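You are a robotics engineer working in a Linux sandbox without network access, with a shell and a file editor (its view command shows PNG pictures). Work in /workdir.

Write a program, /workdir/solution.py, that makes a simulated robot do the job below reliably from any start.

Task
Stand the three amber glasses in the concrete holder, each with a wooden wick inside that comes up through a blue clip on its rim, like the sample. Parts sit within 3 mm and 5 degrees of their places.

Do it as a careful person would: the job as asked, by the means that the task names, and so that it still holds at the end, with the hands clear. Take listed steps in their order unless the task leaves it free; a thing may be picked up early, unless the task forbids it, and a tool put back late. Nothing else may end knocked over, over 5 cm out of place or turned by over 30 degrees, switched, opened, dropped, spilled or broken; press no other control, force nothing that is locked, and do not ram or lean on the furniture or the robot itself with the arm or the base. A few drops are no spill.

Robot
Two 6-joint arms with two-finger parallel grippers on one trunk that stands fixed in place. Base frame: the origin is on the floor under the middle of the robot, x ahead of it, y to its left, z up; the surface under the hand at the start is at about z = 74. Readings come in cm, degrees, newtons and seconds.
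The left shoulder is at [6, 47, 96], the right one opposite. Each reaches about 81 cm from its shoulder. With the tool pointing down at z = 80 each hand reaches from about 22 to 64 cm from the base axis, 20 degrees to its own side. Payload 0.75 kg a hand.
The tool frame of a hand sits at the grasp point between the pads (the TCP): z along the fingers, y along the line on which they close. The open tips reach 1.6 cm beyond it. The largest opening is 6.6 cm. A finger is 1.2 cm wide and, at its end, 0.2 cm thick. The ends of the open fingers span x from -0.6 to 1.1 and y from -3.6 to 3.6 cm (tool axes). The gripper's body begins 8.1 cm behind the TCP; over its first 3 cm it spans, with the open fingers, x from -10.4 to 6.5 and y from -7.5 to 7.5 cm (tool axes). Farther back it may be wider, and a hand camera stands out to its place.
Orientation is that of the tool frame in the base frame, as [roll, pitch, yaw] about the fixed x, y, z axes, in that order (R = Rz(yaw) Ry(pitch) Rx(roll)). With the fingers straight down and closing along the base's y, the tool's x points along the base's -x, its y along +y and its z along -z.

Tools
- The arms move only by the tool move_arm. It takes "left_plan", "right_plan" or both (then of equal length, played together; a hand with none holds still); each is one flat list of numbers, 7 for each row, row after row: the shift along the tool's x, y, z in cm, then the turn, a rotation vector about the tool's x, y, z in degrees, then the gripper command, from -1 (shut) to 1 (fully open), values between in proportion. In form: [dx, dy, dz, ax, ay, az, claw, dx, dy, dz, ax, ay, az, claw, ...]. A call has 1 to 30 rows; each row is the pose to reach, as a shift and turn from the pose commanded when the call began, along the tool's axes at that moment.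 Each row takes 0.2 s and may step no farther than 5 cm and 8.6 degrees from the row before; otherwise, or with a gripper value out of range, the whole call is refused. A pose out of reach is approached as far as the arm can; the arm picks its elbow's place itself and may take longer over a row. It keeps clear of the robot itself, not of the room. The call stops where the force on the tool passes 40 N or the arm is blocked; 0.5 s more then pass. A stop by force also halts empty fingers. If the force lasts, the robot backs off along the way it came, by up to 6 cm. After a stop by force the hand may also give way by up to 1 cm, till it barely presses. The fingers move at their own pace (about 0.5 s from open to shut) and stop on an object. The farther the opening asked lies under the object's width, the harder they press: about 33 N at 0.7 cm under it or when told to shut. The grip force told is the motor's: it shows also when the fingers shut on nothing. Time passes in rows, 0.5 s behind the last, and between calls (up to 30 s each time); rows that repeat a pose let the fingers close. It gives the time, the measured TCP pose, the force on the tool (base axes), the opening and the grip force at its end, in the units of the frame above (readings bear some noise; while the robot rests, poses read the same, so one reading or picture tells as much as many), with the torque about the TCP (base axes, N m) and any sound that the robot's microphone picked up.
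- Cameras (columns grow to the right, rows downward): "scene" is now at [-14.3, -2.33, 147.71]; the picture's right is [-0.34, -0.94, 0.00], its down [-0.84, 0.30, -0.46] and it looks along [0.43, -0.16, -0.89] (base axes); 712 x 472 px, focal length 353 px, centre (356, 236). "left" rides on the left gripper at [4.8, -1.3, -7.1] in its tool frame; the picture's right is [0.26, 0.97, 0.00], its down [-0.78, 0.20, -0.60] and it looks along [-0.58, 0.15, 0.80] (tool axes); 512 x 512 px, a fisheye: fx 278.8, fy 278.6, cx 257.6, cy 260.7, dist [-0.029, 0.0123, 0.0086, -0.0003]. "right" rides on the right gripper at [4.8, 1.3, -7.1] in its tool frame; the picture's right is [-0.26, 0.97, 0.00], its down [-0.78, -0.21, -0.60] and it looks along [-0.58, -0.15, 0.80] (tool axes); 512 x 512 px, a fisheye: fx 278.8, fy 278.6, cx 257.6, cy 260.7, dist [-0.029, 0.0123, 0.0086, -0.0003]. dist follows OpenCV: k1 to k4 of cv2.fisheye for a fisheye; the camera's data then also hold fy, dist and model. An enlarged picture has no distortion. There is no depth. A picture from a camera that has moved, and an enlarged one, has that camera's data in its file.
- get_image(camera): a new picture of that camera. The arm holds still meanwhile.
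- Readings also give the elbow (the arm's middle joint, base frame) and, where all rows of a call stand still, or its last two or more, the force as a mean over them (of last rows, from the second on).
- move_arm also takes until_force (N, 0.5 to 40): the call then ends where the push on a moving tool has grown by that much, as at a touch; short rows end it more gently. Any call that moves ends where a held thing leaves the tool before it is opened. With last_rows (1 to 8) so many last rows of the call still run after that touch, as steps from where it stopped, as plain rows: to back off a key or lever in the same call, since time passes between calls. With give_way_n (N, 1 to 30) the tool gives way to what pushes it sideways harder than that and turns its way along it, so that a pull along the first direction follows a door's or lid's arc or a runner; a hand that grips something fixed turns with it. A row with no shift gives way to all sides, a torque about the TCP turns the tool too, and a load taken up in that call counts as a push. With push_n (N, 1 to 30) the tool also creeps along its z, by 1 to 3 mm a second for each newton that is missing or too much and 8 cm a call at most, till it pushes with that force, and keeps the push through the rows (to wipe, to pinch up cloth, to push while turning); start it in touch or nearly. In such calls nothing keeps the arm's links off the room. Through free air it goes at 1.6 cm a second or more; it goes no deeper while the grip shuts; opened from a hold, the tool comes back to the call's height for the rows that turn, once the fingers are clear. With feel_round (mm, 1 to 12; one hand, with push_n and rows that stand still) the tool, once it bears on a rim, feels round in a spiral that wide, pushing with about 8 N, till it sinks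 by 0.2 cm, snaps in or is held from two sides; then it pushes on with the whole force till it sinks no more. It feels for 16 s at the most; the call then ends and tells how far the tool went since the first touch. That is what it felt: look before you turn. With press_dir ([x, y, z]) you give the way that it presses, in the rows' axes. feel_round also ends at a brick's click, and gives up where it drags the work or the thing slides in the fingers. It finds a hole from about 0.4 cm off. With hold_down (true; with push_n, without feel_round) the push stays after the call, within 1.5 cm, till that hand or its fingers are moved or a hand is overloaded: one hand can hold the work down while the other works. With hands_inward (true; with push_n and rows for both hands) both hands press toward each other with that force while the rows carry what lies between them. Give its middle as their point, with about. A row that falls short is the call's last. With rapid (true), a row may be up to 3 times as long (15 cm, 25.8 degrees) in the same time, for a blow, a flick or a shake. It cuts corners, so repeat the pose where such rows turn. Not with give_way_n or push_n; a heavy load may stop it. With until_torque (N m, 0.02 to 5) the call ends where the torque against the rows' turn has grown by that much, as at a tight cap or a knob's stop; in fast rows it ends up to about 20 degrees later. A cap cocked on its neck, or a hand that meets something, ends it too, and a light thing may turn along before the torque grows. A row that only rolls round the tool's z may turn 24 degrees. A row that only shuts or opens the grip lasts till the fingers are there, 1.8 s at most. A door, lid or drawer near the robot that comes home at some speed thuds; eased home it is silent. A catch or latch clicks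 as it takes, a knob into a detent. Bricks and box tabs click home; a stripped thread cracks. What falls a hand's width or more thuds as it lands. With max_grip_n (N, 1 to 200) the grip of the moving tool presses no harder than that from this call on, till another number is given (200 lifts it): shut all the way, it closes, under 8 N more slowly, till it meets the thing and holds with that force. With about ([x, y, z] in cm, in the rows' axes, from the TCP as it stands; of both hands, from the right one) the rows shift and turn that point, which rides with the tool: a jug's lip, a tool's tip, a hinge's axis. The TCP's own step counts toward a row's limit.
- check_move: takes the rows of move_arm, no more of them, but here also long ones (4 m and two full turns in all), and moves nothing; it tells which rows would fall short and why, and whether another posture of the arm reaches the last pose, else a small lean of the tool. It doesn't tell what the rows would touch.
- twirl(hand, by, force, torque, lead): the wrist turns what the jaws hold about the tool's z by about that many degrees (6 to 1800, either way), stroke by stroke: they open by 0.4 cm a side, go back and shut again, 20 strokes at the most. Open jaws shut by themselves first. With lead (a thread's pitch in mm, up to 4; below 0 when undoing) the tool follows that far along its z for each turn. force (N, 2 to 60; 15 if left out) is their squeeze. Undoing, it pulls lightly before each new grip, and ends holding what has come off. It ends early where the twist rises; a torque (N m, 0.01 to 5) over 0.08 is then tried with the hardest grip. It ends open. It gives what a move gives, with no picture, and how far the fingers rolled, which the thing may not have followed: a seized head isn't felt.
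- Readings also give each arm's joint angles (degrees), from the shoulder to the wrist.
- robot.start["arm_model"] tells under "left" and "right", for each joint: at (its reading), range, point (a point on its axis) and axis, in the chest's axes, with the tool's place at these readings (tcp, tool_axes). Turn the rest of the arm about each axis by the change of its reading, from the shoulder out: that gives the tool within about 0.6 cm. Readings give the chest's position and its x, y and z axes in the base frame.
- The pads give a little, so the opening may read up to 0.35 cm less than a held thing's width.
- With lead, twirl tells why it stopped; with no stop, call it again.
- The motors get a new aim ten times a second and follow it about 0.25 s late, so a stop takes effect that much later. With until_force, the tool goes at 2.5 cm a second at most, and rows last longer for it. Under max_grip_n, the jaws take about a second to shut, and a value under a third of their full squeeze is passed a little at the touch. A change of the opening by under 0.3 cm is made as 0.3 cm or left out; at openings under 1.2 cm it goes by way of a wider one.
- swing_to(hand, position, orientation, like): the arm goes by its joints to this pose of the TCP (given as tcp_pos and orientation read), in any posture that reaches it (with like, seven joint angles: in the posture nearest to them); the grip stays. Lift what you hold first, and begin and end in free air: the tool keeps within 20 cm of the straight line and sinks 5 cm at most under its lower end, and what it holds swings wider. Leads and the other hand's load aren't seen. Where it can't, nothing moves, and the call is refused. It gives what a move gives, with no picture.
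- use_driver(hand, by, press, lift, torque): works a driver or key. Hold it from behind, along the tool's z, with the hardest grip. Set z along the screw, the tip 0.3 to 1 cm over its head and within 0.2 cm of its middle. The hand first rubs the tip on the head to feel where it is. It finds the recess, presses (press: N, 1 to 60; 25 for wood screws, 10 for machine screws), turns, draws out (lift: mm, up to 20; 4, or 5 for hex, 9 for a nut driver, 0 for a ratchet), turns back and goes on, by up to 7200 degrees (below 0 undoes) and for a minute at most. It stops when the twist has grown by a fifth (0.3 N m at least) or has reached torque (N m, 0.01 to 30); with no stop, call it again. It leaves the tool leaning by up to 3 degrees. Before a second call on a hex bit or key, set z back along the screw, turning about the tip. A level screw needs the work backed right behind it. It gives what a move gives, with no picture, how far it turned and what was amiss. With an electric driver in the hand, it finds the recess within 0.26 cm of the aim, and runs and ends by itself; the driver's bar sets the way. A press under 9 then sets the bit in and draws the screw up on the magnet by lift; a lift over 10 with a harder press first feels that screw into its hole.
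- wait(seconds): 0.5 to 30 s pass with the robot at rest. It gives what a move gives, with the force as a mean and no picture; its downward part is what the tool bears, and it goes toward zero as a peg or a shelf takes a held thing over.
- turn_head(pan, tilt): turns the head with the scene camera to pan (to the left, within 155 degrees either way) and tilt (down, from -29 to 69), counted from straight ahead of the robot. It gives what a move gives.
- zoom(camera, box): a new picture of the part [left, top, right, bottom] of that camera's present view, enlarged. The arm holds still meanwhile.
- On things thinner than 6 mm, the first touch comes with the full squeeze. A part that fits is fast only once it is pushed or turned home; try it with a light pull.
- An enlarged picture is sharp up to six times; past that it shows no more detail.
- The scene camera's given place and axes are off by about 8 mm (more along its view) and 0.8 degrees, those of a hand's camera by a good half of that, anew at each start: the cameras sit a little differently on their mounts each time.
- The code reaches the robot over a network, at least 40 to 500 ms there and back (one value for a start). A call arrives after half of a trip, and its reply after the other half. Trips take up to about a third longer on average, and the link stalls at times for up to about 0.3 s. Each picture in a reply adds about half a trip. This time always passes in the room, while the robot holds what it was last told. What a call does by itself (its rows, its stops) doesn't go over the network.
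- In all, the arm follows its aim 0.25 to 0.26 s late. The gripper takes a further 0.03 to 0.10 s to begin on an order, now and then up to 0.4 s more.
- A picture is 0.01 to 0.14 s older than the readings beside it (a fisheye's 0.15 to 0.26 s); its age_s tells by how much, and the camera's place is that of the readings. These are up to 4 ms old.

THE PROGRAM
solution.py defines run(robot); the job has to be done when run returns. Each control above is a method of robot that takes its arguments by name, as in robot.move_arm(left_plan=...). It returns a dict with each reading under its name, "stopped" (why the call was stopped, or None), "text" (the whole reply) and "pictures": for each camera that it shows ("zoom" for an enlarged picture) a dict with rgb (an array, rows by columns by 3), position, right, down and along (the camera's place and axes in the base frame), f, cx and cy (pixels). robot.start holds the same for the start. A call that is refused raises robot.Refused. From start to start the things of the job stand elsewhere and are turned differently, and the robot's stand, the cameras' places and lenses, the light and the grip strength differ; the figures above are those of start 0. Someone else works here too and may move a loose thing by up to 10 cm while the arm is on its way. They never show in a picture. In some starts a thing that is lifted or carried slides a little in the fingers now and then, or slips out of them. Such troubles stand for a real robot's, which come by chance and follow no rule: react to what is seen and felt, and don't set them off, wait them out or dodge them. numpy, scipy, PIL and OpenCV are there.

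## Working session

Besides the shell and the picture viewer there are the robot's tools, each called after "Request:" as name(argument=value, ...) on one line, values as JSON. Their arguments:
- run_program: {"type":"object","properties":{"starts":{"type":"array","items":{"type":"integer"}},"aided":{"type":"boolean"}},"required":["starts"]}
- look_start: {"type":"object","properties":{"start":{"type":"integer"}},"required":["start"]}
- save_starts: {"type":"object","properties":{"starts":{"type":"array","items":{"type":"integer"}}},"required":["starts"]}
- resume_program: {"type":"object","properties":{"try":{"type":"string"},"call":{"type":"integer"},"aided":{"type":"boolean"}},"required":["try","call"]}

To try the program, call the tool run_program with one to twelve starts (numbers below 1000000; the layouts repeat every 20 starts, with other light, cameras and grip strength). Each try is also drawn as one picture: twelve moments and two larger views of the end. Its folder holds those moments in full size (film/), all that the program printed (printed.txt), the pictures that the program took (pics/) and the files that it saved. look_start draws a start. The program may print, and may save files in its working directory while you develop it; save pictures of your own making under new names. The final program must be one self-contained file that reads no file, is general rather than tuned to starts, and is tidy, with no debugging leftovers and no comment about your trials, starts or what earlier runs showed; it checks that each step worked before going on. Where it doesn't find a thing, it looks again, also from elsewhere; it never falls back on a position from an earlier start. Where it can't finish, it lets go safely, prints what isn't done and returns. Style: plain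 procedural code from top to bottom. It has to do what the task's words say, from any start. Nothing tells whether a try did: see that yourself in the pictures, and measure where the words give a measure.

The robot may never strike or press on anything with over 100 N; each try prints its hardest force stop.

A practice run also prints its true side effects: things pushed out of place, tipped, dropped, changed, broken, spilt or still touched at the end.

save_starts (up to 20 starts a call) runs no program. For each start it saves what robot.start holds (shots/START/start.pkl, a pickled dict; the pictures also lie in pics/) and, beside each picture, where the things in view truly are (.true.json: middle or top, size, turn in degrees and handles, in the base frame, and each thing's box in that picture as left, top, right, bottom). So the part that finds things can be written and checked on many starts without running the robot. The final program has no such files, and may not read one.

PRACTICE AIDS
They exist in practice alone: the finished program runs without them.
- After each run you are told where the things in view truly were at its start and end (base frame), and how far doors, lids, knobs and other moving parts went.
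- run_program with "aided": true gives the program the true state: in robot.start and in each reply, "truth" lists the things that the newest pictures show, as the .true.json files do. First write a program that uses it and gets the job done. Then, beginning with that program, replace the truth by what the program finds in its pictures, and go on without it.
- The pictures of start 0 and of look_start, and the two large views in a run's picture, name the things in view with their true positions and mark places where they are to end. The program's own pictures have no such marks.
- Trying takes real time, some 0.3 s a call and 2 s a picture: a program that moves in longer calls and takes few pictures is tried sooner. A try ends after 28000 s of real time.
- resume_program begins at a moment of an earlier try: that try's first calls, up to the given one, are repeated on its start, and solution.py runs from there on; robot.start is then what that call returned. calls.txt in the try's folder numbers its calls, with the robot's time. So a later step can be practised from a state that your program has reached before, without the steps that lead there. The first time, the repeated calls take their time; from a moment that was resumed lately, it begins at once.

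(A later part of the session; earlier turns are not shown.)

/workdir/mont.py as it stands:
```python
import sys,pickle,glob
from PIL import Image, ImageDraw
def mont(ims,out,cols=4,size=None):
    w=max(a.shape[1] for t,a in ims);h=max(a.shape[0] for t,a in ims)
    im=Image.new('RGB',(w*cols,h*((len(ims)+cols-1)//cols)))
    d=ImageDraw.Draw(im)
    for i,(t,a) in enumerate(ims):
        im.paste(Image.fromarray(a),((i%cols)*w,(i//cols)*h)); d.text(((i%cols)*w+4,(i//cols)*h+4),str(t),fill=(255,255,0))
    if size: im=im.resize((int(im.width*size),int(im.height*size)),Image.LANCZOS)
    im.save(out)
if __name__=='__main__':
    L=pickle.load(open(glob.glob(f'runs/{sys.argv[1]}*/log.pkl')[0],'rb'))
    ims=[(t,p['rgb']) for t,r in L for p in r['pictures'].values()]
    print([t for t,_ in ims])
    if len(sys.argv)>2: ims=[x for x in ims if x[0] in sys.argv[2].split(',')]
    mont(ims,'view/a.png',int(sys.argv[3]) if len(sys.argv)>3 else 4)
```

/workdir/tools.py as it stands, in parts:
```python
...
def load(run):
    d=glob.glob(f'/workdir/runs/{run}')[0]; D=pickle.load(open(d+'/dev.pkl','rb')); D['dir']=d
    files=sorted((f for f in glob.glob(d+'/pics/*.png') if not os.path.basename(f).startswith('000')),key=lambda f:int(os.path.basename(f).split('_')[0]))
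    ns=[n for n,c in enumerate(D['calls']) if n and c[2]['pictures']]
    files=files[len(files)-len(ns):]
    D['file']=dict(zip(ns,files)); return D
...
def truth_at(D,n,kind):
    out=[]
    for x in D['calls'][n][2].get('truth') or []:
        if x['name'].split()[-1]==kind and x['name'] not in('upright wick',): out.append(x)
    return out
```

```bash
cd /workdir && sed -n 300,570p src/p4.py; cat src/dev.py src/sab.py; cat t_log.py t_sum.py ed.py
```

```text
    for side in (30, -30) if kind == 'wick' else (0,):
        view = look(robot, aim_camera(robot, bench, pose[:3, 3] - 0.3 * HEIGHT[kind] * UP, 17, swing + side, 10, arm))
        if relocate(view, thing, 2.5):
            sights.append((view, thing['pose']))
    if len(sights) == 2 and apart(sights[0][1], sights[1][1]) < 2.2:
        thing['pose'] = cross_sights(sights)
    if sights or kind == 'glass' and examine_fallen(robot, bench, thing, arm, view):
        return True
    say('not seen', kind, pose[:2, 3])  # DEV
    bench['misses'].append((kind, pose))
    return False


def gap_fits(arm, kind):
    return abs(arm['gap'] - GRIP[kind]['width']) < 0.45


def measure_hold(view, arm):
    """Find how the held thing sits in the fingers; tells whether it is there."""
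    kind, tool = arm['load']['kind'], tool_pose(arm)
    guess = tool @ arm['hold']
    if kind == 'wick':
        swung = [nudge(guess, np.array([0, 0, 0, 0, angle, 0])) for angle in range(-15, 16, 3)]
        pose, quality = best_fit(view, held_wick_outline, swung, (0.2, 0.05, 0.3, 1, 4, 0.1), 0.4)
    elif kind == 'glass':
        pose, quality = best_fit(dict(view, clear=np.ones_like(view['clear'])), glass_outline,
                                 [raised(guess, -slid) for slid in (0, 0.5, 1)], (0.4, 0.08, 0.4, 1, 6, 0.1), 0.4)
    elif kind == 'clip':
        pose, quality = fit(view, clip_outline, guess, (0.3, 0.3, 0.3, 5, 5, 6), 0.4)
    else:
        pose, quality = fit(view, fallen_outline, guess, (0.3, 0.05, 0.1, 0.1, 1, 0.5), 0.4)
    note('hold', kind=kind, guess=guess, pose=pose, quality=quality, arm=arm, call=view['call'])  # DEV
    if quality < (0.3 if PART[kind] == 'glass' else 0.5) or not gap_fits(arm, kind):
        say('hold lost', kind, round(quality, 2), arm['gap'])  # DEV
        return False
    arm['hold'], arm['load']['pose'] = inv(tool) @ pose, pose
    return True


def pick(robot, bench, arm, thing, move):
    kind = thing['kind']
    grip, hover = GRIP[kind], GRIP[kind]['depth'] + 2.3
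    set_fingers(robot, call_arm(robot, bench, arm), grip['wide'])
    if not (travel(robot, bench, arm, raised(grip_pose(kind, thing['pose'], move['start'], move['tilt']), hover))
            and relocate(look(robot, arm), thing, 1.2)):
        return False
    goal = grip_pose(kind, thing['pose'], move['start'], move['tilt'])
    if not (glide(robot, arm, [raised(goal, hover), raised(goal, 1.8)], 1.0) and home_in(robot, arm, goal, 0.25)):
        return False
    note('at grip', goal=goal, arm=arm)  # DEV
    set_fingers(robot, arm, 0, max_grip_n=grip['force'])
    if not gap_fits(arm, kind):
        return False
    pose, yaw = thing['pose'], yaw_of(thing['pose'])
    if kind != 'clip':
        pose = upright(*pose[:3, 3], yaw + wrap(move['start'] - yaw, 180))   # the fingers square it up
    arm['load'], arm['hold'] = thing, inv(tool_pose(arm)) @ pose
    arm['hold'][1, 3] = 0
    return glide(robot, arm, [raised(goal, 2.0)], 0.7, learn=False) and measure_hold(look(robot, arm), arm)


def past_load(view, arm):
    """The view without what the held thing hides."""
    kind, pose = arm['load']['kind'], arm['load']['pose']
    if kind == 'clip':
        solids = clip_solids()
    else:
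        radius = GLASS_RADIUS if kind == 'glass' else 0.6
        solids = [np.r_[circle(radius, 0, 12), circle(radius, -HEIGHT[kind], 12)],
                  circle(max(radius, 1.1), -HEIGHT[kind], 12)]
    return covered(view, [put(pose, solid) for solid in solids])


def find_seat(view, bench, seat, kind):
    """Where this view puts the top of a thing that sits in a seat, if it shows the seat."""
    if kind == 'glass':
        others = [put(thing['pose'], np.r_[circle(GLASS_RADIUS, 0, 12), circle(GLASS_RADIUS, -5, 12)])
                  for thing in bench['things'] if thing['seat'] is not None and thing['kind'] == 'glass']
        holder, quality = fit(covered(view, others), holder_outline, bench['holder'], (0.25, 0.25, 0.2, 0.5, 0.4, 0.3), 0.5)
        note('seat', kind=kind, seat=seat, guess=bench['holder'], pose=holder, quality=quality, camera=view['camera'], call=view['call'])  # DEV
        return seat_pose(dict(holder=holder), seat, kind)[:3, 3] if quality > 0.4 else None
    rim, quality = fit(view, glass_outline, seated(bench, seat, 'glass')['pose'], (0.4, 0.4, 0.3, 0.7, 0.7, 0.1), 0.5)
    note('seat', kind=kind, seat=seat, guess=seated(bench, seat, 'glass')['pose'], pose=rim, quality=quality, camera=view['camera'], call=view['call'])  # DEV
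    return rim[:3, 3] + (SEATED_TOP[kind] - SEATED_TOP['glass']) * UP if quality > 0.5 else None


def reach_down(robot, arm, pose, slack):
    """Lower the held thing to a pose; tells whether nothing held it up on the way."""
    goal = pose @ inv(arm['hold'])
    return glide(robot, arm, [goal], 0.5, learn=False) and tool_pose(arm)[2, 3] - goal[2, 3] < slack


def hover(robot, arm, pose, within):
    """Bring the held thing to a pose in free air, minding its lower end."""
    foot = arm['hold'] @ upright(0, 0, -HEIGHT[arm['load']['kind']])
    return home_in(robot, arm, pose @ inv(arm['hold']), within, foot)


def insert(robot, bench, arm, seat, place):
    """Lower the held thing into its seat; tells whether it got all the way."""
    kind = arm['load']['kind']
    entry = raised(place, ENTRY_DEPTH[kind])
    if kind == 'clip':
        entry[:2, 3] += (seated(bench, seat, 'wick')['pose'] - seated(bench, seat, 'glass')['pose'])[:2, 3]
    if not hover(robot, arm, raised(entry, 0.4), 0.3 if kind == 'wick' else 0.1):
        return False
    note('entry', goal=raised(entry, 0.4) @ inv(arm['hold']), arm=arm)  # DEV
    if kind == 'glass':
        return reach_down(robot, arm, place, 0.65)
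    if not (reach_down(robot, arm, raised(entry, -1.3), 0.8) and reach_down(robot, arm, raised(place, 1.8), 0.8)):
        return False
    if kind == 'wick':
        return hover(robot, arm, raised(place, 0.3), 0.07)
    return reach_down(robot, arm, raised(place, -0.4), 0.9)


def put_down(robot, bench, arm, move):
    """Carry the held thing to its seat or spot, lower it, let go and see whether it stands there."""
    thing, seat = arm['load'], move['seat']
    if move.get('stand'):
        thing['kind'], arm['hold'] = 'glass', arm['hold'] @ LYING
    kind = thing['kind']
    yaw = move['end'] - hand_angles(inv(arm['hold']))[0]
    if kind == 'clip' and seat is not None:
        yaw += wrap(yaw_of(seated(bench, seat, 'wick')['pose']) - yaw, 180)
    place = upright(*move['place'][:3, 3], yaw)
    if not travel(robot, bench, arm, raised(place, 1.8 if seat is None else 1.8 + ENTRY_DEPTH[kind]) @ inv(arm['hold'])):
        return False
    view = look(robot, arm)
    held = measure_hold(view, arm)
    if seat is None:
        if not (hover(robot, arm, raised(place, 0.5), 0.3) and reach_down(robot, arm, raised(place, 0.1), 1.2)):
            return False
    else:
        top = find_seat(past_load(view, arm), bench, seat, kind) if held else None
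        if top is None:
            say('seat not seen', kind)  # DEV
            return False
        place = upright(*top, yaw)
        if not insert(robot, bench, arm, seat, place):
            say('stuck', kind)  # DEV
            return False
    note('down', goal=place @ inv(arm['hold']), arm=arm)  # DEV
    set_fingers(robot, arm, GRIP[kind]['loose'])
    thing.update(pose=place, seat=seat)
    arm['load'] = None
    glide(robot, arm, [within_reach(arm, raised(tool_pose(arm), 5.5))], 0.8, learn=False)
    set_fingers(robot, arm, FULL_GAP)
    return relocate(look(robot, arm), thing, 1.5) if seat is None else check_seat(robot, bench, seat, arm)


# ---------------------------------------------------------------- the job

def open_seats(bench):
    """What is to be done next: the glasses first, then wick and clip for one glass after the other."""
    seats = [seat for seat in range(3) if bench['dead_ends'].count(seat) < 2]
    glasses = [(seat, 'glass') for seat in seats if not seated(bench, seat, 'glass')]
    return glasses or [(seat, kind) for seat in seats for kind in KINDS if not seated(bench, seat, kind)][:1]


def choose(bench):
    """The hardest of the open seats and the thing that gets there most easily, as move, thing and seat.

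    Whatever is on the holder without being seated comes first, from the top down.
    """
    loose = [thing for thing in bench['things'] if thing['seat'] is None]
    astray = sorted((thing for thing in loose if on_holder(bench, thing['pose'])),
                    key=lambda thing: KINDS.index(PART[thing['kind']]))[-1:]
    options = []
    for seat, kind in open_seats(bench):
        moves = [(plan_move(bench, thing, seat), thing, seat) for thing in astray or loose if PART[thing['kind']] == kind]
        options += sorted((entry for entry in moves if entry[0]['cost'] < np.inf), key=lambda entry: entry[0]['cost'])[:1]
    options = options or [(plan_move(bench, thing, None), thing, None) for thing in astray]
    return max((entry for entry in options if entry[0]['cost'] < np.inf), key=lambda entry: entry[0]['cost'], default=None)


def advance(robot, bench):
    """Move one thing; tells whether that worked. A grip that failed is shunned from then on."""
    choice = choose(bench)
    if choice is None:
        say('nothing to take')  # DEV
        search_table(robot, bench)
        choice = choose(bench)
    if choice is None:
        bench['dead_ends'] += [seat for seat, _ in open_seats(bench)]
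    if choice is None or not examine(robot, bench, choice[1], bench['arms'][choice[0]['arm']]):
        return False
    _, thing, seat = choice
    move = plan_move(bench, thing, seat)
    if move['cost'] == np.inf:
        return False
    arm = bench['arms'][move['arm']]
    say(thing['kind'], thing['pose'][:2, 3].round(), arm['hand'], move['tilt'], move['seat'])  # DEV
    setback = dict(kind=thing['kind'], arm=arm, tilt=move['tilt'], pose=thing['pose'], azimuth=move['start'])
    if pick(robot, bench, arm, thing, move):
        if put_down(robot, bench, arm, move):
            return True
        setback.update(pose=move['place'], azimuth=move['end'])
    bench['setbacks'].append(setback)
    return False


def recover(robot, bench):
    """After a step that failed: get clear, take stock, set down what is still held and check the seats."""
    for arm in bench['arms']:
        load = arm['load']
        if load:
            load['pose'] = tool_pose(arm) @ arm['hold']
            if not gap_fits(arm, load['kind']) or load['kind'] == 'wick' and not measure_hold(look(robot, arm), arm):
                say('lost', load['kind'], load['pose'][:3, 3])  # DEV
                arm['load'], load['kind'] = None, PART[load['kind']]
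                load['pose'] = upright(*load['pose'][:2, 3], LOOSE_TOP[load['kind']])
                if on_holder(bench, load['pose']):
                    load['pose'][2, 3] = bench['holder'][2, 3] + SEATED_TOP[load['kind']] + 0.5
        if not arm['load'] and arm['claw'] < 1:
            set_fingers(robot, arm, min(arm['gap'] + 2, FULL_GAP))
    survey(robot, bench)
    for arm in bench['arms']:
        if arm['load']:
            arm['load']['pose'] = tool_pose(arm) @ arm['hold']
            move = plan_move(bench, arm['load'], None)
            if move['cost'] < np.inf:
                put_down(robot, bench, arm, move)
    check_seats(robot, bench)


def work(robot, bench):
    """Move thing after thing until all seats pass their check, or too much has gone wrong."""
    troubles = 0
    for _ in range(70):
        if not open_seats(bench):
            if check_seats(robot, bench):
                return
        elif any(arm['load'] for arm in bench['arms']) or not advance(robot, bench):
            troubles += 1
            say('TROUBLE')  # DEV
            recover(robot, bench)
            if troubles > 14:
                return


def let_go(robot, arm):
    """Lower what is still held until it bears on something, and draw the open hand away upward."""
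    while tool_pose(arm)[2, 3] > TABLE + 2.5:
        if not reach_down(robot, arm, raised(tool_pose(arm) @ arm['hold'], -1), 0.6):
            break
    set_fingers(robot, arm, FULL_GAP)
    arm['load'] = None
    glide(robot, arm, [within_reach(arm, raised(tool_pose(arm), 8))], 0.8, learn=False)


def run(robot):
    bench = dict(arms=[make_arm(robot, hand) for hand in ('left', 'right')], things=[], fixtures=[], samples=[],
                 misses=[], setbacks=[], dead_ends=[], scene_shift=np.zeros(3))
    if not set_up(robot, bench):
        print('Nothing is done: the holder was not found.')
        return
    work(robot, bench)
    for arm in bench['arms']:
        if arm['load']:
            let_go(robot, arm)
        park(robot, bench, arm)
    for seat in range(3):
        for kind in KINDS:
            if not seated(bench, seat, kind):
                print('Not done: the', kind, 'of pocket', seat + 1)

# ---------------------------------------------------------------- development harness
import pickle, time, traceback
np.set_printoptions(precision=2, suppress=True, linewidth=170)
DEV = dict(calls=[], notes=[], n=0, truth=None)
class Spy:
    def __init__(s, r):
        s.r = r; s.start = r.start; s.Refused = r.Refused
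        DEV['calls'].append(('start', {}, s.strip(r.start))); DEV['truth'] = r.start.get('truth')
    def strip(s, r):
        r = dict(r); r['pictures'] = {k: {a: b for a, b in p.items() if a != 'rgb'} for k, p in r.get('pictures', {}).items()}
        return r
    def __getattr__(s, name):
        def f(**kw):
            r = getattr(s.r, name)(**kw); DEV['n'] += 1
            for p in r.get('pictures', {}).values(): p['call'] = DEV['n']
            if r.get('truth') is not None: DEV['truth'] = r['truth']
            DEV['calls'].append((name, kw, s.strip(r)))
            return r
        return f
def note(tag, **kw):
    DEV['notes'].append((tag, DEV['n'], pickle.loads(pickle.dumps(kw))))
def say(*a, **k):
    DEV.setdefault('said', []).append(' '.join(map(str, (DEV['n'], *a))))
    if str(a[0]).strip() not in ('check', 'glass', 'wick', 'clip', 'calibrated', 'survey'): print(DEV['n'], *a)
_run = run
def run(robot):
    t = time.process_time()
    try: _run(Spy(robot))
    except Exception: print(traceback.format_exc())
    print('calls', DEV['n'], 'cpu', round(time.process_time() - t))
    pickle.dump(DEV, open('dev.pkl', 'wb'))

# experiment: let things slip at random moments of a carry
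_send, SAB = send, dict(left=4, count=None, load=None, rng=None)
def send(robot, arm, poses, **options):
    if SAB['rng'] is None: SAB['rng'] = np.random.default_rng(int(abs(robot.start['left_tcp_pos'][0]) * 100) + SEED)
    rng = SAB['rng']
    if arm['load'] is None or arm['claw'] > -1: 
        SAB['load'] = None
        return _send(robot, arm, poses, **options)
    if SAB['load'] is not arm['load']:
        SAB['load'] = arm['load']
        SAB['count'] = rng.choice([1, 1, 1, 2, 3, 4]) if SAB['left'] and rng.random() < 0.45 else -1
    SAB['count'] -= 1
    if SAB['count'] != -1 or len(poses) < 4: return _send(robot, arm, poses, **options)
    SAB['left'] -= 1; k = rng.integers(len(poses) // 3, len(poses))
    k0 = max(k - 20, 0)
    if k0: _send(robot, arm, poses[:k0])
    batch = (poses[k0:] + [poses[-1]] * 3)[:k - k0 + 3]; gap = (arm['gap'] + 0.7) / 3.3 - 1
    rows = [float(v) for i, p in enumerate(batch) for v in (*step_between(arm['sent'], p), gap if i >= k - k0 else -1)]
    r = robot.move_arm(**{arm['hand'] + '_plan': rows}); arm['sent'] = batch[-1]; take_readings(arm, r)
    kind = PART[arm['load']['kind']]; at = (tool_pose(arm) @ arm['hold'])[:3, 3]
    _send(robot, arm, [arm['sent']] * 4); anchor(robot, arm)
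    x = min([x for x in DEV['truth'] if x['name'].split()[-1] == kind], key=lambda x: norm(x['centre'][:2] - at[:2]), default=None)
    say('SLIP', kind, at.round(1), x and (x['centre'], x['tilt']), arm['gap'])
    return False
SEED = 0
from tools import *
import sys
D=load(sys.argv[1]); a,b=int(sys.argv[2]),int(sys.argv[3]); kind=sys.argv[4] if len(sys.argv)>4 else 'glass'
last=None
for n in range(a,min(b+1,len(D['calls']))):
    name,kw,r=D['calls'][n]
    T=[(x['centre'],x['tilt']) for x in truth_at(D,n,kind)]; new=[t for t in T if t not in (last or [])]; last=(last or [])+new
    if name=='move_arm':
        h='left' if 'left_plan' in kw else 'right'
        print(n,h[0],len(kw[h+'_plan'])//7,r[h+'_tcp_pos'],r[h+'_orientation'],r[h+'_finger_gap'],(r['stopped'] or '')[:70], r.get('sound') or '',new or '')
    else: print(n,name,kw.get('camera') or kw.get('hand') or '',new or '')
    for s in D['said']:
        if s.split()[0]==str(n) and 'check' not in s: print('     >',s)
from tools import *
import sys,re
V={}
for pat in sys.argv[1:]:
  for d in sorted(glob.glob('runs/'+pat)):
    D=load(os.path.basename(d)); S=D['said']
    for i,s in enumerate(S):
        if 'TROUBLE' in s or 'amiss' in s: print(d[5:],' / '.join(x for x in S[max(i-3,0):i+3] if 'check' not in x or 'amiss' in s))
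        if ' check ' in s:
            k=s.split()[3]; V.setdefault(k,[]).append([float(x) for x in re.findall(r'-?\d+\.\d*',s)])
        if 'calibrated' in s: V.setdefault('cal',[]).append([float(x) for x in s.split()[2:]])
    for t,n,kw in D['notes']:
        if t=='holder': V.setdefault('holder',[]).append([kw['quality'],kw['shift']])
        if t=='hold': V.setdefault('hold '+kw['kind'],[]).append([kw['quality']])
        if t=='seat': V.setdefault('seat '+kw['kind'],[]).append([kw['quality']])
for k,v in V.items():
    v=np.array(v); print(k,len(v),'min',v.min(0),'p5',np.percentile(v,5,0),'med',np.median(v,0),'p95',np.percentile(v,95,0),'max',v.max(0))
def sub(f,a,b,n=1):
    f='/workdir/src/%s.py'%f
    s=open(f).read(); assert s.count(a)>=1,(f,a); assert n!=1 or s.count(a)==1,(f,a,s.count(a)); open(f,'w').write(s.replace(a,b))
```

```bash
cd /workdir && cat tools.py; ls runs | tail -12; cat runs/025_start0/printed.txt | head -80
```

```text
import pickle,glob,numpy as np,os,json
from PIL import Image
from mont import mont
np.set_printoptions(precision=2,suppress=True,linewidth=170)
def load(run):
    d=glob.glob(f'/workdir/runs/{run}')[0]; D=pickle.load(open(d+'/dev.pkl','rb')); D['dir']=d
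    files=sorted((f for f in glob.glob(d+'/pics/*.png') if not os.path.basename(f).startswith('000')),key=lambda f:int(os.path.basename(f).split('_')[0]))
    ns=[n for n,c in enumerate(D['calls']) if n and c[2]['pictures']]
    files=files[len(files)-len(ns):]
    D['file']=dict(zip(ns,files)); return D
def pic(D,n):
    p=dict(list(D['calls'][n][2]['pictures'].values())[0]); p['rgb']=np.array(Image.open(D['file'][n]).convert('RGB')); p['call']=n; return p
def layout(k):
    seen={}
    for c in ('scene','left','right'):
        for x in json.load(open(f'/workdir/shots/{k%20}/pics/000_{c}.true.json'))['things']: seen[(x['name'],tuple(x['centre']))]=x
    out=list(seen.values())
    if k%20==5: out.append(dict(name='grey concrete holder',centre=[45.5,8,75.1],yaw=-90))
    if k%20==13: out.append(dict(name='glued sample',centre=[51.3,37.1,79.5],yaw=-97))
    return out
import cv2
def src(*names):
    g={}
    exec(compile(''.join(open(f'/workdir/src/{n}.py').read() for n in names),'core','exec'),g); return g
def draw(p,fits,k=1,crop=None):
    a=cv2.resize(p['rgb'],None,fx=k,fy=k,interpolation=cv2.INTER_CUBIC) if k!=1 else p['rgb'].copy()
    for f in fits:
        for u,w,s in zip(f['pixels'],f['trust'],f['seen']):
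            cv2.circle(a,(int(round((u[0]+.5)*k-.5)),int(round((u[1]+.5)*k-.5))),0,(0,255,0) if w>.6 else (255,0,0) if s else (255,255,0),-1)
    if crop:
        P=fits[0]['pixels']; c=((P.min(0)+P.max(0))/2*k).astype(int); a=np.pad(a,((crop,crop),(crop,crop),(0,0))); c=np.clip(c,0,512*k*5); a=a[c[1]:c[1]+2*crop,c[0]:c[0]+2*crop]
    return a
def scene(D,n0=None):
    ns=[n for n,c in enumerate(D['calls']) if c[0]=='zoom' and c[1]['camera']=='scene' and (n0 is None or n>=n0)]
    ns=[n for i,n in enumerate(ns) if n-ns[0]==i]
    ps=[pic(D,n) for n in ns]; return dict(ps[0],rgb=np.concatenate([p['rgb'] for p in ps],1))
def cam(p):
    from scipy.spatial.transform import Rotation
    T=np.eye(4); T[:3,:3]=Rotation.from_matrix(np.stack([p['right'],p['down'],p['along']],1)).as_matrix(); T[:3,3]=p['position']; return T
def refit(g,kind,items,free,doubt,search=.25,rounds=3,outline=None):
    """joint refit of SIZE[kind][free] over items=[[view,pose]]"""
    from scipy.spatial import cKDTree
    outline=outline or g['OUTLINE'].get(kind) or g['finger_outline']; S=g['SIZE'][kind]; inv=np.linalg.inv
    for r in range(rounds):
        A=np.zeros((len(free),)*2); b=np.zeros(len(free)); rs=[]
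        for it in items:
            v=it[0]; pose,q=g['fit'](v,outline,it[1],doubt,search); f=v['fit']; eye=g['put'](inv(pose),v['camera'][:3,3])
            base=g['project'](v,g['put'](pose,outline(eye)[0])); J=[]
            _,near=cKDTree(base).query(f['pixels'])
            for i in free:
                S[i]+=.005; P=g['project'](v,g['put'](pose,outline(eye)[0])); S[i]-=.005
                if len(P)==len(base) and np.abs(P-base).max()<.4: d=(P-base)[near]
                else: d=P[cKDTree(P).query(base[near])[1]]-base[near]
                J.append(np.clip((d*f['normal']).sum(1)/.005,-60,60))
            J=np.stack(J,1); w=f['trust']*(f['trust']>.5)/(1+(f['miss']/.7)**2); K=f['slopes']
            M=inv(K.T*w@K+np.diag(.25/np.array(doubt)**2)); JK=J.T*w@K
            A+=J.T*w@J-JK@M@JK.T; b+=J.T*w@f['miss']-JK@M@(K.T*w@f['miss']); rs.append(np.sqrt((w*f['miss']**2).sum()/w.sum()))
        d=np.linalg.solve(A+np.eye(len(free))*50,b)
        for i,x in zip(free,d): S[i]+=x
        print(kind,np.round(S,3).tolist(),'rms',round(np.mean(rs),3))
def arm_at(D,n,g):
    """the arm (with calibration) as it stood for the picture of call n"""
    p=pic(D,n); hand=D['calls'][n][1]['camera']
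    B=[kw for t,c,kw in D['notes'] if t=='calibrated'][-1]['bench']; arm=dict([a for a in B['arms'] if a['hand']==hand][0])
    r=[c[2] for c in D['calls'][:n] if hand+'_tcp_pos' in c[2]][-1]; g['take_readings'](arm,r); return arm,p
def truth_at(D,n,kind):
    out=[]
    for x in D['calls'][n][2].get('truth') or []:
        if x['name'].split()[-1]==kind and x['name'] not in('upright wick',): out.append(x)
    return out
023_start1
023_start118
023_start2
023_start3
024_start15
024_start4
024_start7
025_start0
025_start11
025_start16
025_start5
025_start9
76 SLIP glass [40.4 11.6 81.6] ([40.5, 11.2, 78.1], 0) 4.82
76 stuck glass
76 TROUBLE
The left arm did not finish a move: stopped in row 14 (left hand): the held thing left the tool; the commanded pose is now the measured one
82 hold lost glass 0.01 0.0
93 not seen glass [27.71 20.  ]
93 TROUBLE
112 SLIP glass [32.9 -4.6 88.4] ([30.2, -8.5, 76.9], 0) 0.0
112 TROUBLE
112 lost glass [32.89 -4.52 88.37]
159 amiss 2 glass
159 TROUBLE
163 holder moved [38.38  8.49]
171 amiss 1 glass
177 fallen [39.18 15.68 80.65] -40.931426459711574 133.32844792214163
177 not seen glass [37.87 16.75]
177 TROUBLE
186 fallen [39.27 15.51 80.2 ] -40.597771775795756 -46.58851968213909
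186 fallen [39. 16.] left 10 None
214 fallen [37.89  5.81 80.86] 83.77420588051147 74.81745885510132
214 fallen [38.  6.] left 0 None
217 TROUBLE
223 not seen fallen [37.89  5.81]
223 TROUBLE
229 not seen fallen [37.89  5.81]
229 TROUBLE
235 not seen fallen [37.89  5.81]
235 TROUBLE
244 fallen [57.4   9.35 79.31] 74.58157222928641 74.86862277185878
244 TROUBLE
254 fallen [57.37  9.19 79.27] 74.61324348798806 75.35500830513942
254 TROUBLE
264 fallen [57.4   9.27 79.31] 74.37530526063273 75.11126104814122
264 TROUBLE
274 fallen [57.36  9.22 79.24] 74.67721373382695 75.47162501773069
274 TROUBLE
284 fallen [57.41  9.27 79.31] 74.81475486234724 75.00043408537893
284 TROUBLE
294 fallen [57.32  9.15 79.23] 74.7505596519315 75.39017890441002
294 TROUBLE
Not done: the glass of pocket 1
Not done: the wick of pocket 1
Not done: the clip of pocket 1
Not done: the glass of pocket 2
Not done: the wick of pocket 2
Not done: the clip of pocket 2
Not done: the glass of pocket 3
Not done: the wick of pocket 3
Not done: the clip of pocket 3
calls 298 cpu 78
```

```bash
cd /workdir && python3 t_log.py 025_start0 40 170 glass | cut -c1-230
```

```text
40 l 7 [46.28, 20.35, 79.15] [-179.9, 4.9, 179.2] 6.6   [([46.1, 20.5, 76.9], 0), ([30.1, -9.2, 76.9], 0), ([31.4, 20.3, 76.9], 0)]
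41 l 5 [46.22, 20.3, 79.01] [-179.7, 5.0, 178.8] 4.92   
42 l 10 [46.25, 20.3, 80.87] [-179.8, 4.7, 179.7] 4.92   [([46.1, 20.5, 78.7], 0)]
43 get_image left [([46.1, 20.5, 78.8], 0)]
44 l 24 [40.47, 2.76, 82.99] [-179.4, 4.5, 128.9] 4.92   [([40.5, 3.1, 80.8], 1)]
45 get_image left 
46 l 6 [40.48, 2.6, 82.58] [-179.9, 4.6, 129.4] 4.92   [([40.5, 3.0, 80.4], 1)]
47 l 7 [40.18, 2.82, 81.31] [-179.6, 3.6, 129.0] 4.92   [([40.2, 3.2, 79.1], 2)]
48 l 9 [40.39, 2.66, 83.18] [-179.5, 3.8, 129.2] 4.92   [([40.4, 3.1, 81.0], 1)]
49 l 7 [40.43, 2.67, 82.48] [-179.6, 4.5, 129.4] 4.92   [([40.5, 3.1, 80.3], 1)]
50 l 7 [40.35, 2.79, 81.6] [-179.7, 3.8, 129.4] 4.92   [([40.3, 3.2, 79.4], 1)]
51 l 9 [40.45, 2.68, 83.51] [-179.8, 4.3, 129.1] 4.92   [([40.5, 3.1, 81.3], 1)]
52 l 7 [40.47, 2.59, 82.68] [-179.7, 4.6, 129.0] 4.92   [([40.5, 3.0, 80.5], 1)]
53 l 7 [40.42, 2.6, 81.71] [-179.7, 4.6, 129.4] 4.92   [([40.5, 3.0, 79.5], 1)]
54 l 10 [40.41, 2.55, 80.49] [-179.6, 4.6, 129.1] 4.92   [([40.4, 3.0, 78.3], 1)]
55 l 2 [40.32, 2.7, 80.26] [-179.6, 4.2, 129.1] 6.01   [([40.4, 3.0, 78.1], 0)]
56 l 16 [40.37, 2.65, 85.88] [-179.6, 4.4, 129.1] 6.01   
57 l 2 [40.29, 2.62, 85.94] [-179.4, 4.3, 129.1] 6.6   
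58 get_image left 
59 l 21 [28.1, 25.09, 89.64] [-179.9, 10.5, 133.2] 6.6   
60 get_image left 
     > 60 glass [31. 20.] left 0 2
61 l 2 [28.09, 25.1, 89.63] [-179.9, 10.5, 133.2] 6.6   
62 l 16 [31.68, 19.76, 83.1] [-179.5, 0.4, 149.5] 6.6   
63 get_image left 
64 l 11 [31.75, 19.85, 80.87] [-179.8, 0.4, 148.9] 6.6   
65 l 7 [31.64, 19.81, 79.89] [-179.7, 0.1, 149.2] 6.6   
66 l 7 [31.63, 19.84, 79.08] [-179.6, 0.3, 149.3] 6.6   
67 l 5 [31.64, 19.86, 79.04] [-179.6, 0.4, 149.4] 4.85   
68 l 10 [31.64, 19.86, 81.17] [-179.7, 0.2, 149.5] 4.85   [([31.4, 20.3, 79.0], 0)]
69 get_image left 
70 l 19 [40.47, 10.99, 82.73] [-179.2, -0.6, 119.3] 4.85   [([40.3, 11.6, 80.1], 1)]
71 get_image left 
72 l 7 [40.51, 10.87, 83.52] [-179.5, 0.3, 119.4] 4.85   [([40.4, 11.4, 80.8], 1)]
73 l 7 [40.38, 10.96, 82.63] [-179.7, -0.1, 119.5] 4.85   [([40.3, 11.5, 80.0], 1)]
74 l 12 [40.42, 10.88, 81.36] [-179.7, 0.1, 118.9] 5.54   [([40.5, 11.3, 78.1], 0)]
75 l 4 [40.4, 10.88, 81.31] [-179.7, 0.0, 118.7] 4.82   [([40.5, 11.2, 78.1], 0)]
76 swing_to left 
     > 76 SLIP glass [40.4 11.6 81.6] ([40.5, 11.2, 78.1], 0) 4.82
     > 76 stuck glass
     > 76 TROUBLE
77 l 30 [39.08, 16.71, 89.48] [-179.6, -0.1, 130.2] 1.82 stopped in row 14 (left hand): the held thing left the tool; the comma  [([39.3, 13.6, 79.1], 0)]
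78 swing_to left 
79 zoom scene 
80 zoom scene 
     > 80 survey 2 3 3 sample 1
81 l 18 [27.93, 19.35, 81.52] [-179.5, 0.3, 129.9] 0.0   
82 get_image left 
     > 82 hold lost glass 0.01 0.0
83 l 6 [27.91, 19.29, 80.78] [-179.4, 0.0, 129.3] 0.0   
84 l 7 [27.82, 19.38, 80.12] [-179.4, -0.6, 129.3] 0.0   
85 l 7 [27.84, 19.32, 79.73] [-179.5, -0.2, 129.4] 0.0   
86 l 2 [27.73, 19.36, 79.61] [-179.5, -0.3, 129.4] 6.01   
87 l 16 [27.81, 19.32, 85.21] [-179.6, -0.1, 129.4] 6.01   
88 l 2 [27.82, 19.3, 85.29] [-179.5, -0.2, 129.4] 6.6   
89 get_image left 
90 l 18 [40.05, 4.88, 89.59] [-179.8, 0.5, 127.5] 6.6   
91 get_image left 
92 l 19 [25.05, 24.59, 89.68] [-179.7, 10.6, 128.2] 6.6   
93 get_image left 
     > 93 not seen glass [27.71 20.  ]
     > 93 TROUBLE
94 l 23 [34.19, 41.66, 102.89] [-179.6, 0.3, 179.3] 6.6   
95 zoom scene 
96 zoom scene 
     > 96 survey 1 3 3 sample 1
97 l 25 [39.96, 4.84, 89.6] [-179.7, 0.5, 127.6] 6.6   
98 get_image left 
99 l 15 [28.7, -4.11, 89.37] [-179.9, 10.2, 112.4] 6.6   
100 get_image left 
     > 100 glass [30. -9.] left 20 2
101 l 2 [28.69, -4.11, 89.38] [-179.9, 10.2, 112.4] 6.6   
102 l 14 [30.01, -9.51, 83.62] [179.9, 20.6, 109.3] 6.6   
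103 get_image left 
104 l 11 [29.72, -9.61, 81.3] [-179.7, 20.3, 109.0] 6.6   
105 l 7 [29.79, -9.6, 80.37] [-179.9, 20.5, 109.1] 6.6   
106 l 7 [30.01, -9.47, 79.52] [-180.0, 20.6, 109.4] 6.6   
107 l 5 [30.1, -9.41, 79.41] [-180.0, 20.6, 109.9] 4.88   [([30.3, -9.2, 76.9], 0)]
108 l 10 [29.94, -9.34, 80.98] [-179.8, 20.0, 109.4] 4.88   [([30.2, -9.1, 78.5], 0)]
109 get_image left 
110 l 13 [32.49, -4.91, 87.89] [-179.8, 19.4, 116.2] 5.58   [([30.2, -8.5, 76.9], 0)]
111 l 4 [32.47, -4.79, 87.85] [-179.8, 19.6, 116.5] 0.0   
112 swing_to left 
     > 112 SLIP glass [32.9 -4.6 88.4] ([30.2, -8.5, 76.9], 0) 0.0
     > 112 TROUBLE
     > 112 lost glass [32.89 -4.52 88.37]
113 l 2 [32.52, -4.76, 87.87] [-180.0, 19.6, 116.3] 2.01   
114 l 30 [34.2, 41.61, 103.23] [-179.5, 0.6, 178.8] 2.01   
115 zoom scene 
116 zoom scene 
     > 116 survey 1 3 3 sample 1
117 l 2 [34.24, 41.66, 103.32] [-179.4, 0.7, 179.0] 6.57   
118 l 25 [40.05, 4.9, 89.54] [-179.7, 0.6, 127.5] 6.57   
119 get_image left 
120 l 15 [28.77, -3.56, 89.58] [-179.7, 10.5, 113.1] 6.57   
121 get_image left 
     > 121 glass [30. -8.] left 15 2
122 l 2 [28.76, -3.55, 89.59] [-179.7, 10.5, 113.1] 6.57   
123 l 14 [30.2, -8.97, 83.52] [-179.9, 15.8, 109.2] 6.57   
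124 get_image left 
125 l 11 [30.01, -8.92, 81.33] [-179.7, 15.3, 109.2] 6.57   
126 l 7 [30.01, -8.9, 80.24] [-179.8, 15.5, 109.2] 6.57   
127 l 7 [30.03, -8.9, 79.4] [-179.8, 15.5, 109.5] 6.57   
128 l 5 [30.02, -8.86, 79.22] [-179.8, 15.5, 109.5] 4.88   
129 l 10 [30.06, -8.77, 81.09] [-179.9, 15.1, 109.4] 4.88   [([30.3, -8.4, 78.8], 0)]
130 get_image left 
131 l 30 [41.43, 9.64, 85.16] [176.9, 16.6, 78.5] 4.82   [([40.3, 3.1, 78.1], 0), ([41.5, 9.4, 83.5], 19), ([40.1, 11.7, 78.9], 42)]
132 l 1 [41.42, 9.66, 85.14] [176.9, 16.6, 78.5] 4.82   [([41.5, 9.5, 83.5], 20)]
133 get_image left 
134 l 13 [41.31, 9.05, 84.67] [175.6, 0.0, 79.0] 4.82   [([41.5, 9.2, 83.3], 18), ([40.2, 11.7, 78.8], 45)]
135 l 12 [41.35, 9.17, 84.15] [175.6, -0.1, 78.6] 4.82   [([40.2, 3.2, 78.1], 0), ([41.5, 9.1, 83.2], 18), ([40.1, 11.8, 78.8], 47)]
136 l 9 [40.55, 10.16, 83.89] [178.4, -1.7, 78.8] 4.82   [([39.4, 4.6, 78.1], 0), ([40.6, 10.1, 82.9], 16), ([39.2, 13.1, 78.8], 51)]
137 l 9 [40.47, 9.86, 83.68] [178.1, -1.0, 79.1] 4.82   [([39.4, 4.5, 78.2], 2), ([40.5, 9.8, 82.7], 17), ([39.1, 13.0, 78.7], 55)]
138 l 10 [40.17, 10.0, 82.3] [178.7, -1.5, 79.1] 4.82   [([38.6, 4.4, 78.9], 44), ([40.2, 9.9, 81.7], 22), ([38.7, 14.2, 78.3], 72)]
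139 l 7 [39.65, 11.17, 82.41] [-178.7, -3.8, 79.1] 4.85   [([38.3, 5.7, 78.9], 41), ([39.7, 11.1, 81.7], 19), ([38.3, 15.4, 78.4], 70)]
140 l 7 [40.23, 10.84, 82.03] [180.0, -3.3, 79.0] 4.85   [([38.5, 5.2, 79.0], 51), ([40.3, 10.8, 81.6], 28), ([38.6, 15.2, 78.2], 74)]
141 l 7 [39.47, 11.68, 79.36] [-177.8, -4.5, 79.4] 4.39   [([37.9, 5.6, 79.0], 59), ([39.6, 11.4, 81.0], 50), ([37.9, 16.5, 78.7], 60)]
142 l 11 [39.63, 12.13, 81.32] [-177.5, -5.5, 79.4] 4.36   [([38.2, 7.7, 78.8], 26), ([39.8, 11.8, 83.0], 49), ([38.9, 16.0, 78.3], 73)]
143 l 8 [40.01, 11.74, 81.24] [-178.7, -4.3, 79.3] 4.36   [([38.3, 7.5, 78.8], 29), ([40.1, 11.4, 82.9], 50), ([39.0, 16.1, 78.3], 73)]
144 l 7 [39.76, 11.64, 79.66] [-178.1, -4.7, 79.0] 4.36   [([37.9, 6.2, 78.8], 50), ([39.9, 11.1, 81.5], 38), ([38.7, 16.3, 78.2], 75)]
145 l 11 [39.56, 11.63, 81.76] [-178.1, -4.8, 79.0] 4.36   [([37.9, 6.3, 78.8], 51), ([39.7, 11.1, 83.6], 38)]
146 l 7 [40.38, 11.62, 81.73] [-179.4, -3.6, 79.9] 4.36   [([40.5, 11.1, 83.5], 40)]
147 l 7 [39.89, 11.63, 79.6] [-178.3, -4.5, 79.3] 4.36   [([38.0, 6.3, 78.8], 51), ([40.0, 11.1, 81.4], 39)]
148 l 8 [40.03, 11.62, 79.58] [-179.1, -4.2, 79.3] 4.36   [([40.1, 11.1, 81.4], 39)]
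149 l 2 [40.05, 11.65, 79.58] [-179.2, -4.2, 79.3] 6.04   [([40.5, 11.1, 81.2], 42)]
150 l 16 [39.76, 12.03, 84.59] [-178.3, -5.0, 79.2] 6.04   [([40.2, 11.2, 81.4], 38), ([38.6, 16.3, 78.2], 75)]
151 l 2 [39.73, 12.01, 84.66] [-178.2, -4.9, 78.9] 6.53   [([40.3, 11.1, 81.4], 38)]
152 get_image left 
153 l 24 [39.85, 13.24, 89.61] [180.0, 0.5, 133.5] 6.53   [([57.2, 8.0, 76.5], 90), ([38.4, 16.2, 78.2], 76)]
154 get_image left 
155 l 20 [38.6, 12.19, 89.61] [-179.4, 0.3, 173.6] 6.53   
156 get_image left 
157 l 30 [41.17, 13.45, 88.6] [-179.1, -0.8, 93.4] 6.53   
158 l 1 [41.18, 13.45, 88.6] [-179.1, -0.8, 93.4] 6.53   
159 get_image left 
     > 159 amiss 2 glass
     > 159 TROUBLE
160 l 30 [34.18, 41.67, 103.2] [-179.7, 0.5, 179.2] 6.53   
161 l 2 [34.17, 41.67, 103.2] [-179.7, 0.5, 179.2] 6.53   
162 zoom scene 
163 zoom scene 
     > 163 holder moved [38.38  8.49]
164 l 23 [35.84, 12.46, 91.73] [-179.6, 0.3, 129.5] 6.53   
165 get_image left 
     > 165 survey 2 3 3 sample 1
166 l 11 [37.72, 10.16, 89.54] [-179.7, 0.4, 129.0] 6.53   
167 get_image left 
168 l 20 [36.54, 9.45, 89.61] [-179.7, 0.1, 169.1] 6.53   
169 get_image left 
170 l 30 [39.11, 10.29, 88.83] [-179.4, -0.4, 89.5] 6.53   
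```

```bash
cd /workdir && cat > t_slips.py <<'E'
from tools import *
import sys
tot=0
for d in sorted(glob.glob('runs/*')):
    if not os.path.exists(d+'/dev.pkl'): continue
    try: D=pickle.load(open(d+'/dev.pkl','rb'))
    except Exception as e: continue
    if 'calls' not in D: continue
    tot+=1
    for n,(name,kw,r) in enumerate(D['calls']):
        if name=='move_arm' and r.get('stopped') and 'left the tool' in r['stopped']:
            h='left' if 'left_plan' in kw else 'right'
            P=np.array(kw[h+'_plan']).reshape(-1,7)
            if P[:,6].max()>-1: continue
            # find grip start
            m=n
            while m>0 and not (D['calls'][m][0]=='move_arm' and 'max_grip_n' in D['calls'][m][1]): m-=1
            t0=D['calls'][m][2]['time']
            print(d[5:],n,h,'gripgap',D['calls'][m][2][h+'_finger_gap'],'calls since',n-m,'dt %.1f'%(r['time']-t0),'t',r['time'],r['stopped'][:22],len(P),D['calls'][m][2][h+'_tcp_pos'],r[h+'_tcp_pos'],r[h+'_finger_gap'])
print(tot)
E
python3 t_slips.py; python3 - <<'E'
from tools import *
D=load('025_start0')
for n in (30,130,140,165,290):
    print(n,[(x['centre'],x['yaw']) for k in range(n,n+6) for x in truth_at(D,k,'holder')][:1])
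E
```

```text
016_start1 92 left gripgap 4.86 calls since 3 dt 7.2 t 238.7 stopped in row 8 (left 30 [42.04, 36.32, 78.99] [42.45, 35.94, 82.87] 0.0
016_start2 118 left gripgap 4.9 calls since 3 dt 6.0 t 252.9 stopped in row 9 (left 27 [52.64, 19.51, 79.0] [50.6, 16.98, 82.76] 0.0
019_start118 44 left gripgap 4.92 calls since 3 dt 6.6 t 113.2 stopped in row 8 (left 23 [55.99, 22.26, 79.58] [55.23, 20.25, 83.79] 0.0
019_start118 107 left gripgap 4.9 calls since 3 dt 7.9 t 259.2 stopped in row 15 (lef 24 [36.73, 27.74, 79.37] [46.74, 15.48, 83.4] 0.0
022_start118 45 left gripgap 4.83 calls since 2 dt 6.1 t 130.1 stopped in row 12 (lef 30 [37.44, 26.92, 77.45] [36.97, 26.62, 86.89] 1.96
022_start118 108 left gripgap 4.83 calls since 1 dt 2.9 t 296.1 stopped in row 10 (lef 10 [35.8, 16.07, 76.99] [35.99, 16.17, 79.91] 2.05
022_start3 43 left gripgap 4.93 calls since 2 dt 5.8 t 114.6 stopped in row 9 (left 30 [50.94, 37.57, 77.03] [50.91, 37.46, 88.72] 0.62
025_start0 77 left gripgap 4.85 calls since 10 dt 21.2 t 175.9 stopped in row 14 (lef 30 [31.64, 19.86, 79.04] [39.08, 16.71, 89.48] 1.82
025_start16 68 left gripgap 4.91 calls since 3 dt 6.3 t 162.0 stopped in row 9 (left 30 [31.36, 31.45, 79.24] [32.07, 29.9, 83.31] 0.0
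66
30 []
130 [([40.5, 3.0, 75.1], -90.0)]
140 [([38.6, 7.4, 75.1], -87.0)]
165 [([38.3, 8.3, 75.1], -88.0)]
290 [([38.3, 8.3, 75.1], -88.0)]
```

```bash
cd /workdir && for s in 5 9 11 16; do echo == $s; cat runs/025_start$s/printed.txt | cut -c1-150; done; python3 - <<'E'
from tools import *
for s in (5,9,11,16):
    D=load(f'025_start{s}'); last=None
    for n in range(len(D['calls'])):
        h=[(x['centre'],x['yaw']) for x in truth_at(D,n,'holder')]
        if h and h!=last: print(s,n,h); last=h
E
```

```text
== 5
71 SLIP glass [45.4  8.  85.9] ([45.5, 8.1, 78.1], 0) 0.0
71 TROUBLE
71 lost glass [45.2   7.95 85.5 ]
119 SLIP glass [45.2 16.2 82.8] ([45.4, 16.2, 78.1], 0) 4.88
119 stuck glass
119 TROUBLE
153 SLIP glass [45.1 16.2 83.9] ([44.7, 15.0, 79.2], 10) 4.76
153 TROUBLE
191 SLIP glass [45.3 16.1 82.9] ([45.6, 16.1, 78.1], 0) 4.92
191 stuck glass
191 TROUBLE
400 hold lost clip 0.37 2.53
400 seat not seen clip
400 TROUBLE
calls 453 cpu 42
== 9
46 SLIP glass [43.5 -6.8 83.7] ([38.8, -9.7, 76.9], 0) 0.0
46 TROUBLE
46 lost glass [43.49 -6.77 83.64]
68 SLIP glass [50.  -2.1 82.6] ([50.6, -1.9, 78.1], 0) 4.93
68 stuck glass
68 TROUBLE
112 TROUBLE
153 SLIP glass [ 47.3 -11.4  83.8] ([41.1, -13.8, 76.9], 0) 0.0
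153 TROUBLE
153 lost glass [ 47.42 -11.35  83.84]
166 not seen glass [ 47.42 -11.35]
166 TROUBLE
178 not seen glass [ 47.42 -11.35]
178 TROUBLE
190 not seen glass [ 47.42 -11.35]
190 TROUBLE
213 SLIP glass [ 50.1 -10.5  83.9] ([51.7, -10.0, 78.9], 15) 0.51
213 TROUBLE
213 lost glass [ 49.64 -10.12  83.84]
293 seat not seen clip
293 TROUBLE
calls 462 cpu 56
== 11
67 SLIP glass [50.5  7.6 83.7] ([50.5, 7.9, 78.1], 0) 0.0
67 TROUBLE
67 lost glass [50.34  7.69 83.42]
169 SLIP clip [36.8 -3.  88.8] ([37.0, -4.1, 75.1], 0) 0.0
169 TROUBLE
169 lost clip [36.89 -2.93 88.95]
248 SLIP wick [50.4  7.7 91.4] ([50.5, 8.2, 80.4], 0) 0.0
248 stuck wick
248 TROUBLE
249 hold lost wick 0.46 0.0
249 lost wick [50.3   7.7  91.48]
309 SLIP clip [50.5  7.6 87. ] ([51.0, 8.4, 81.3], 0) 0.07
309 stuck clip
309 TROUBLE
309 lost clip [50.41  7.66 86.65]
calls 431 cpu 46
== 16
The left arm did not finish a move: stopped in row 9 (left hand): the held thing left the tool; the commanded pose is now the measured one
69 TROUBLE
69 lost glass [31.58 30.42 83.68]
165 SLIP clip [45.  -5.8 89.3] ([36.2, -0.8, 75.1], 0) 0.0
165 TROUBLE
165 lost clip [45.03 -5.57 89.38]
180 not seen clip [45.03 -5.57]
180 TROUBLE
194 not seen clip [45.03 -5.57]
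194 TROUBLE
208 not seen clip [45.03 -5.57]
208 TROUBLE
238 SLIP clip [45.3 -4.7 85.2] ([46.0, -5.0, 81.3], 0) 0.08
238 stuck clip
238 TROUBLE
238 lost clip [45.38 -4.74 84.88]
250 amiss 0 wick
263 TROUBLE
283 TROUBLE
317 SLIP wick [45.3 -4.9 91.6] ([45.1, -5.4, 80.6], 14) 0.0
317 stuck wick
317 TROUBLE
318 hold lost wick 0.34 0.0
318 lost wick [45.25 -4.89 91.56]
335 not seen wick [45.25 -4.89]
335 TROUBLE
351 not seen wick [45.25 -4.89]
351 TROUBLE
366 not seen wick [45.25 -4.89]
366 TROUBLE
409 stuck wick
409 TROUBLE
460 stuck wick
460 TROUBLE
517 not seen clip [ 40.06 -18.65]
517 TROUBLE
Not done: the clip of pocket 1
Not done: the wick of pocket 2
Not done: the clip of pocket 2
Not done: the wick of pocket 3
Not done: the clip of pocket 3
calls 528 cpu 81
5 2 [([45.5, 8.0, 75.1], -90.0)]
9 0 [([50.5, -2.0, 75.1], -90.0)]
9 212 [([50.7, -2.0, 75.1], -89.0)]
11 0 [([50.5, 8.0, 75.1], -90.0)]
16 0 [([45.5, 3.0, 75.1], -90.0)]
```

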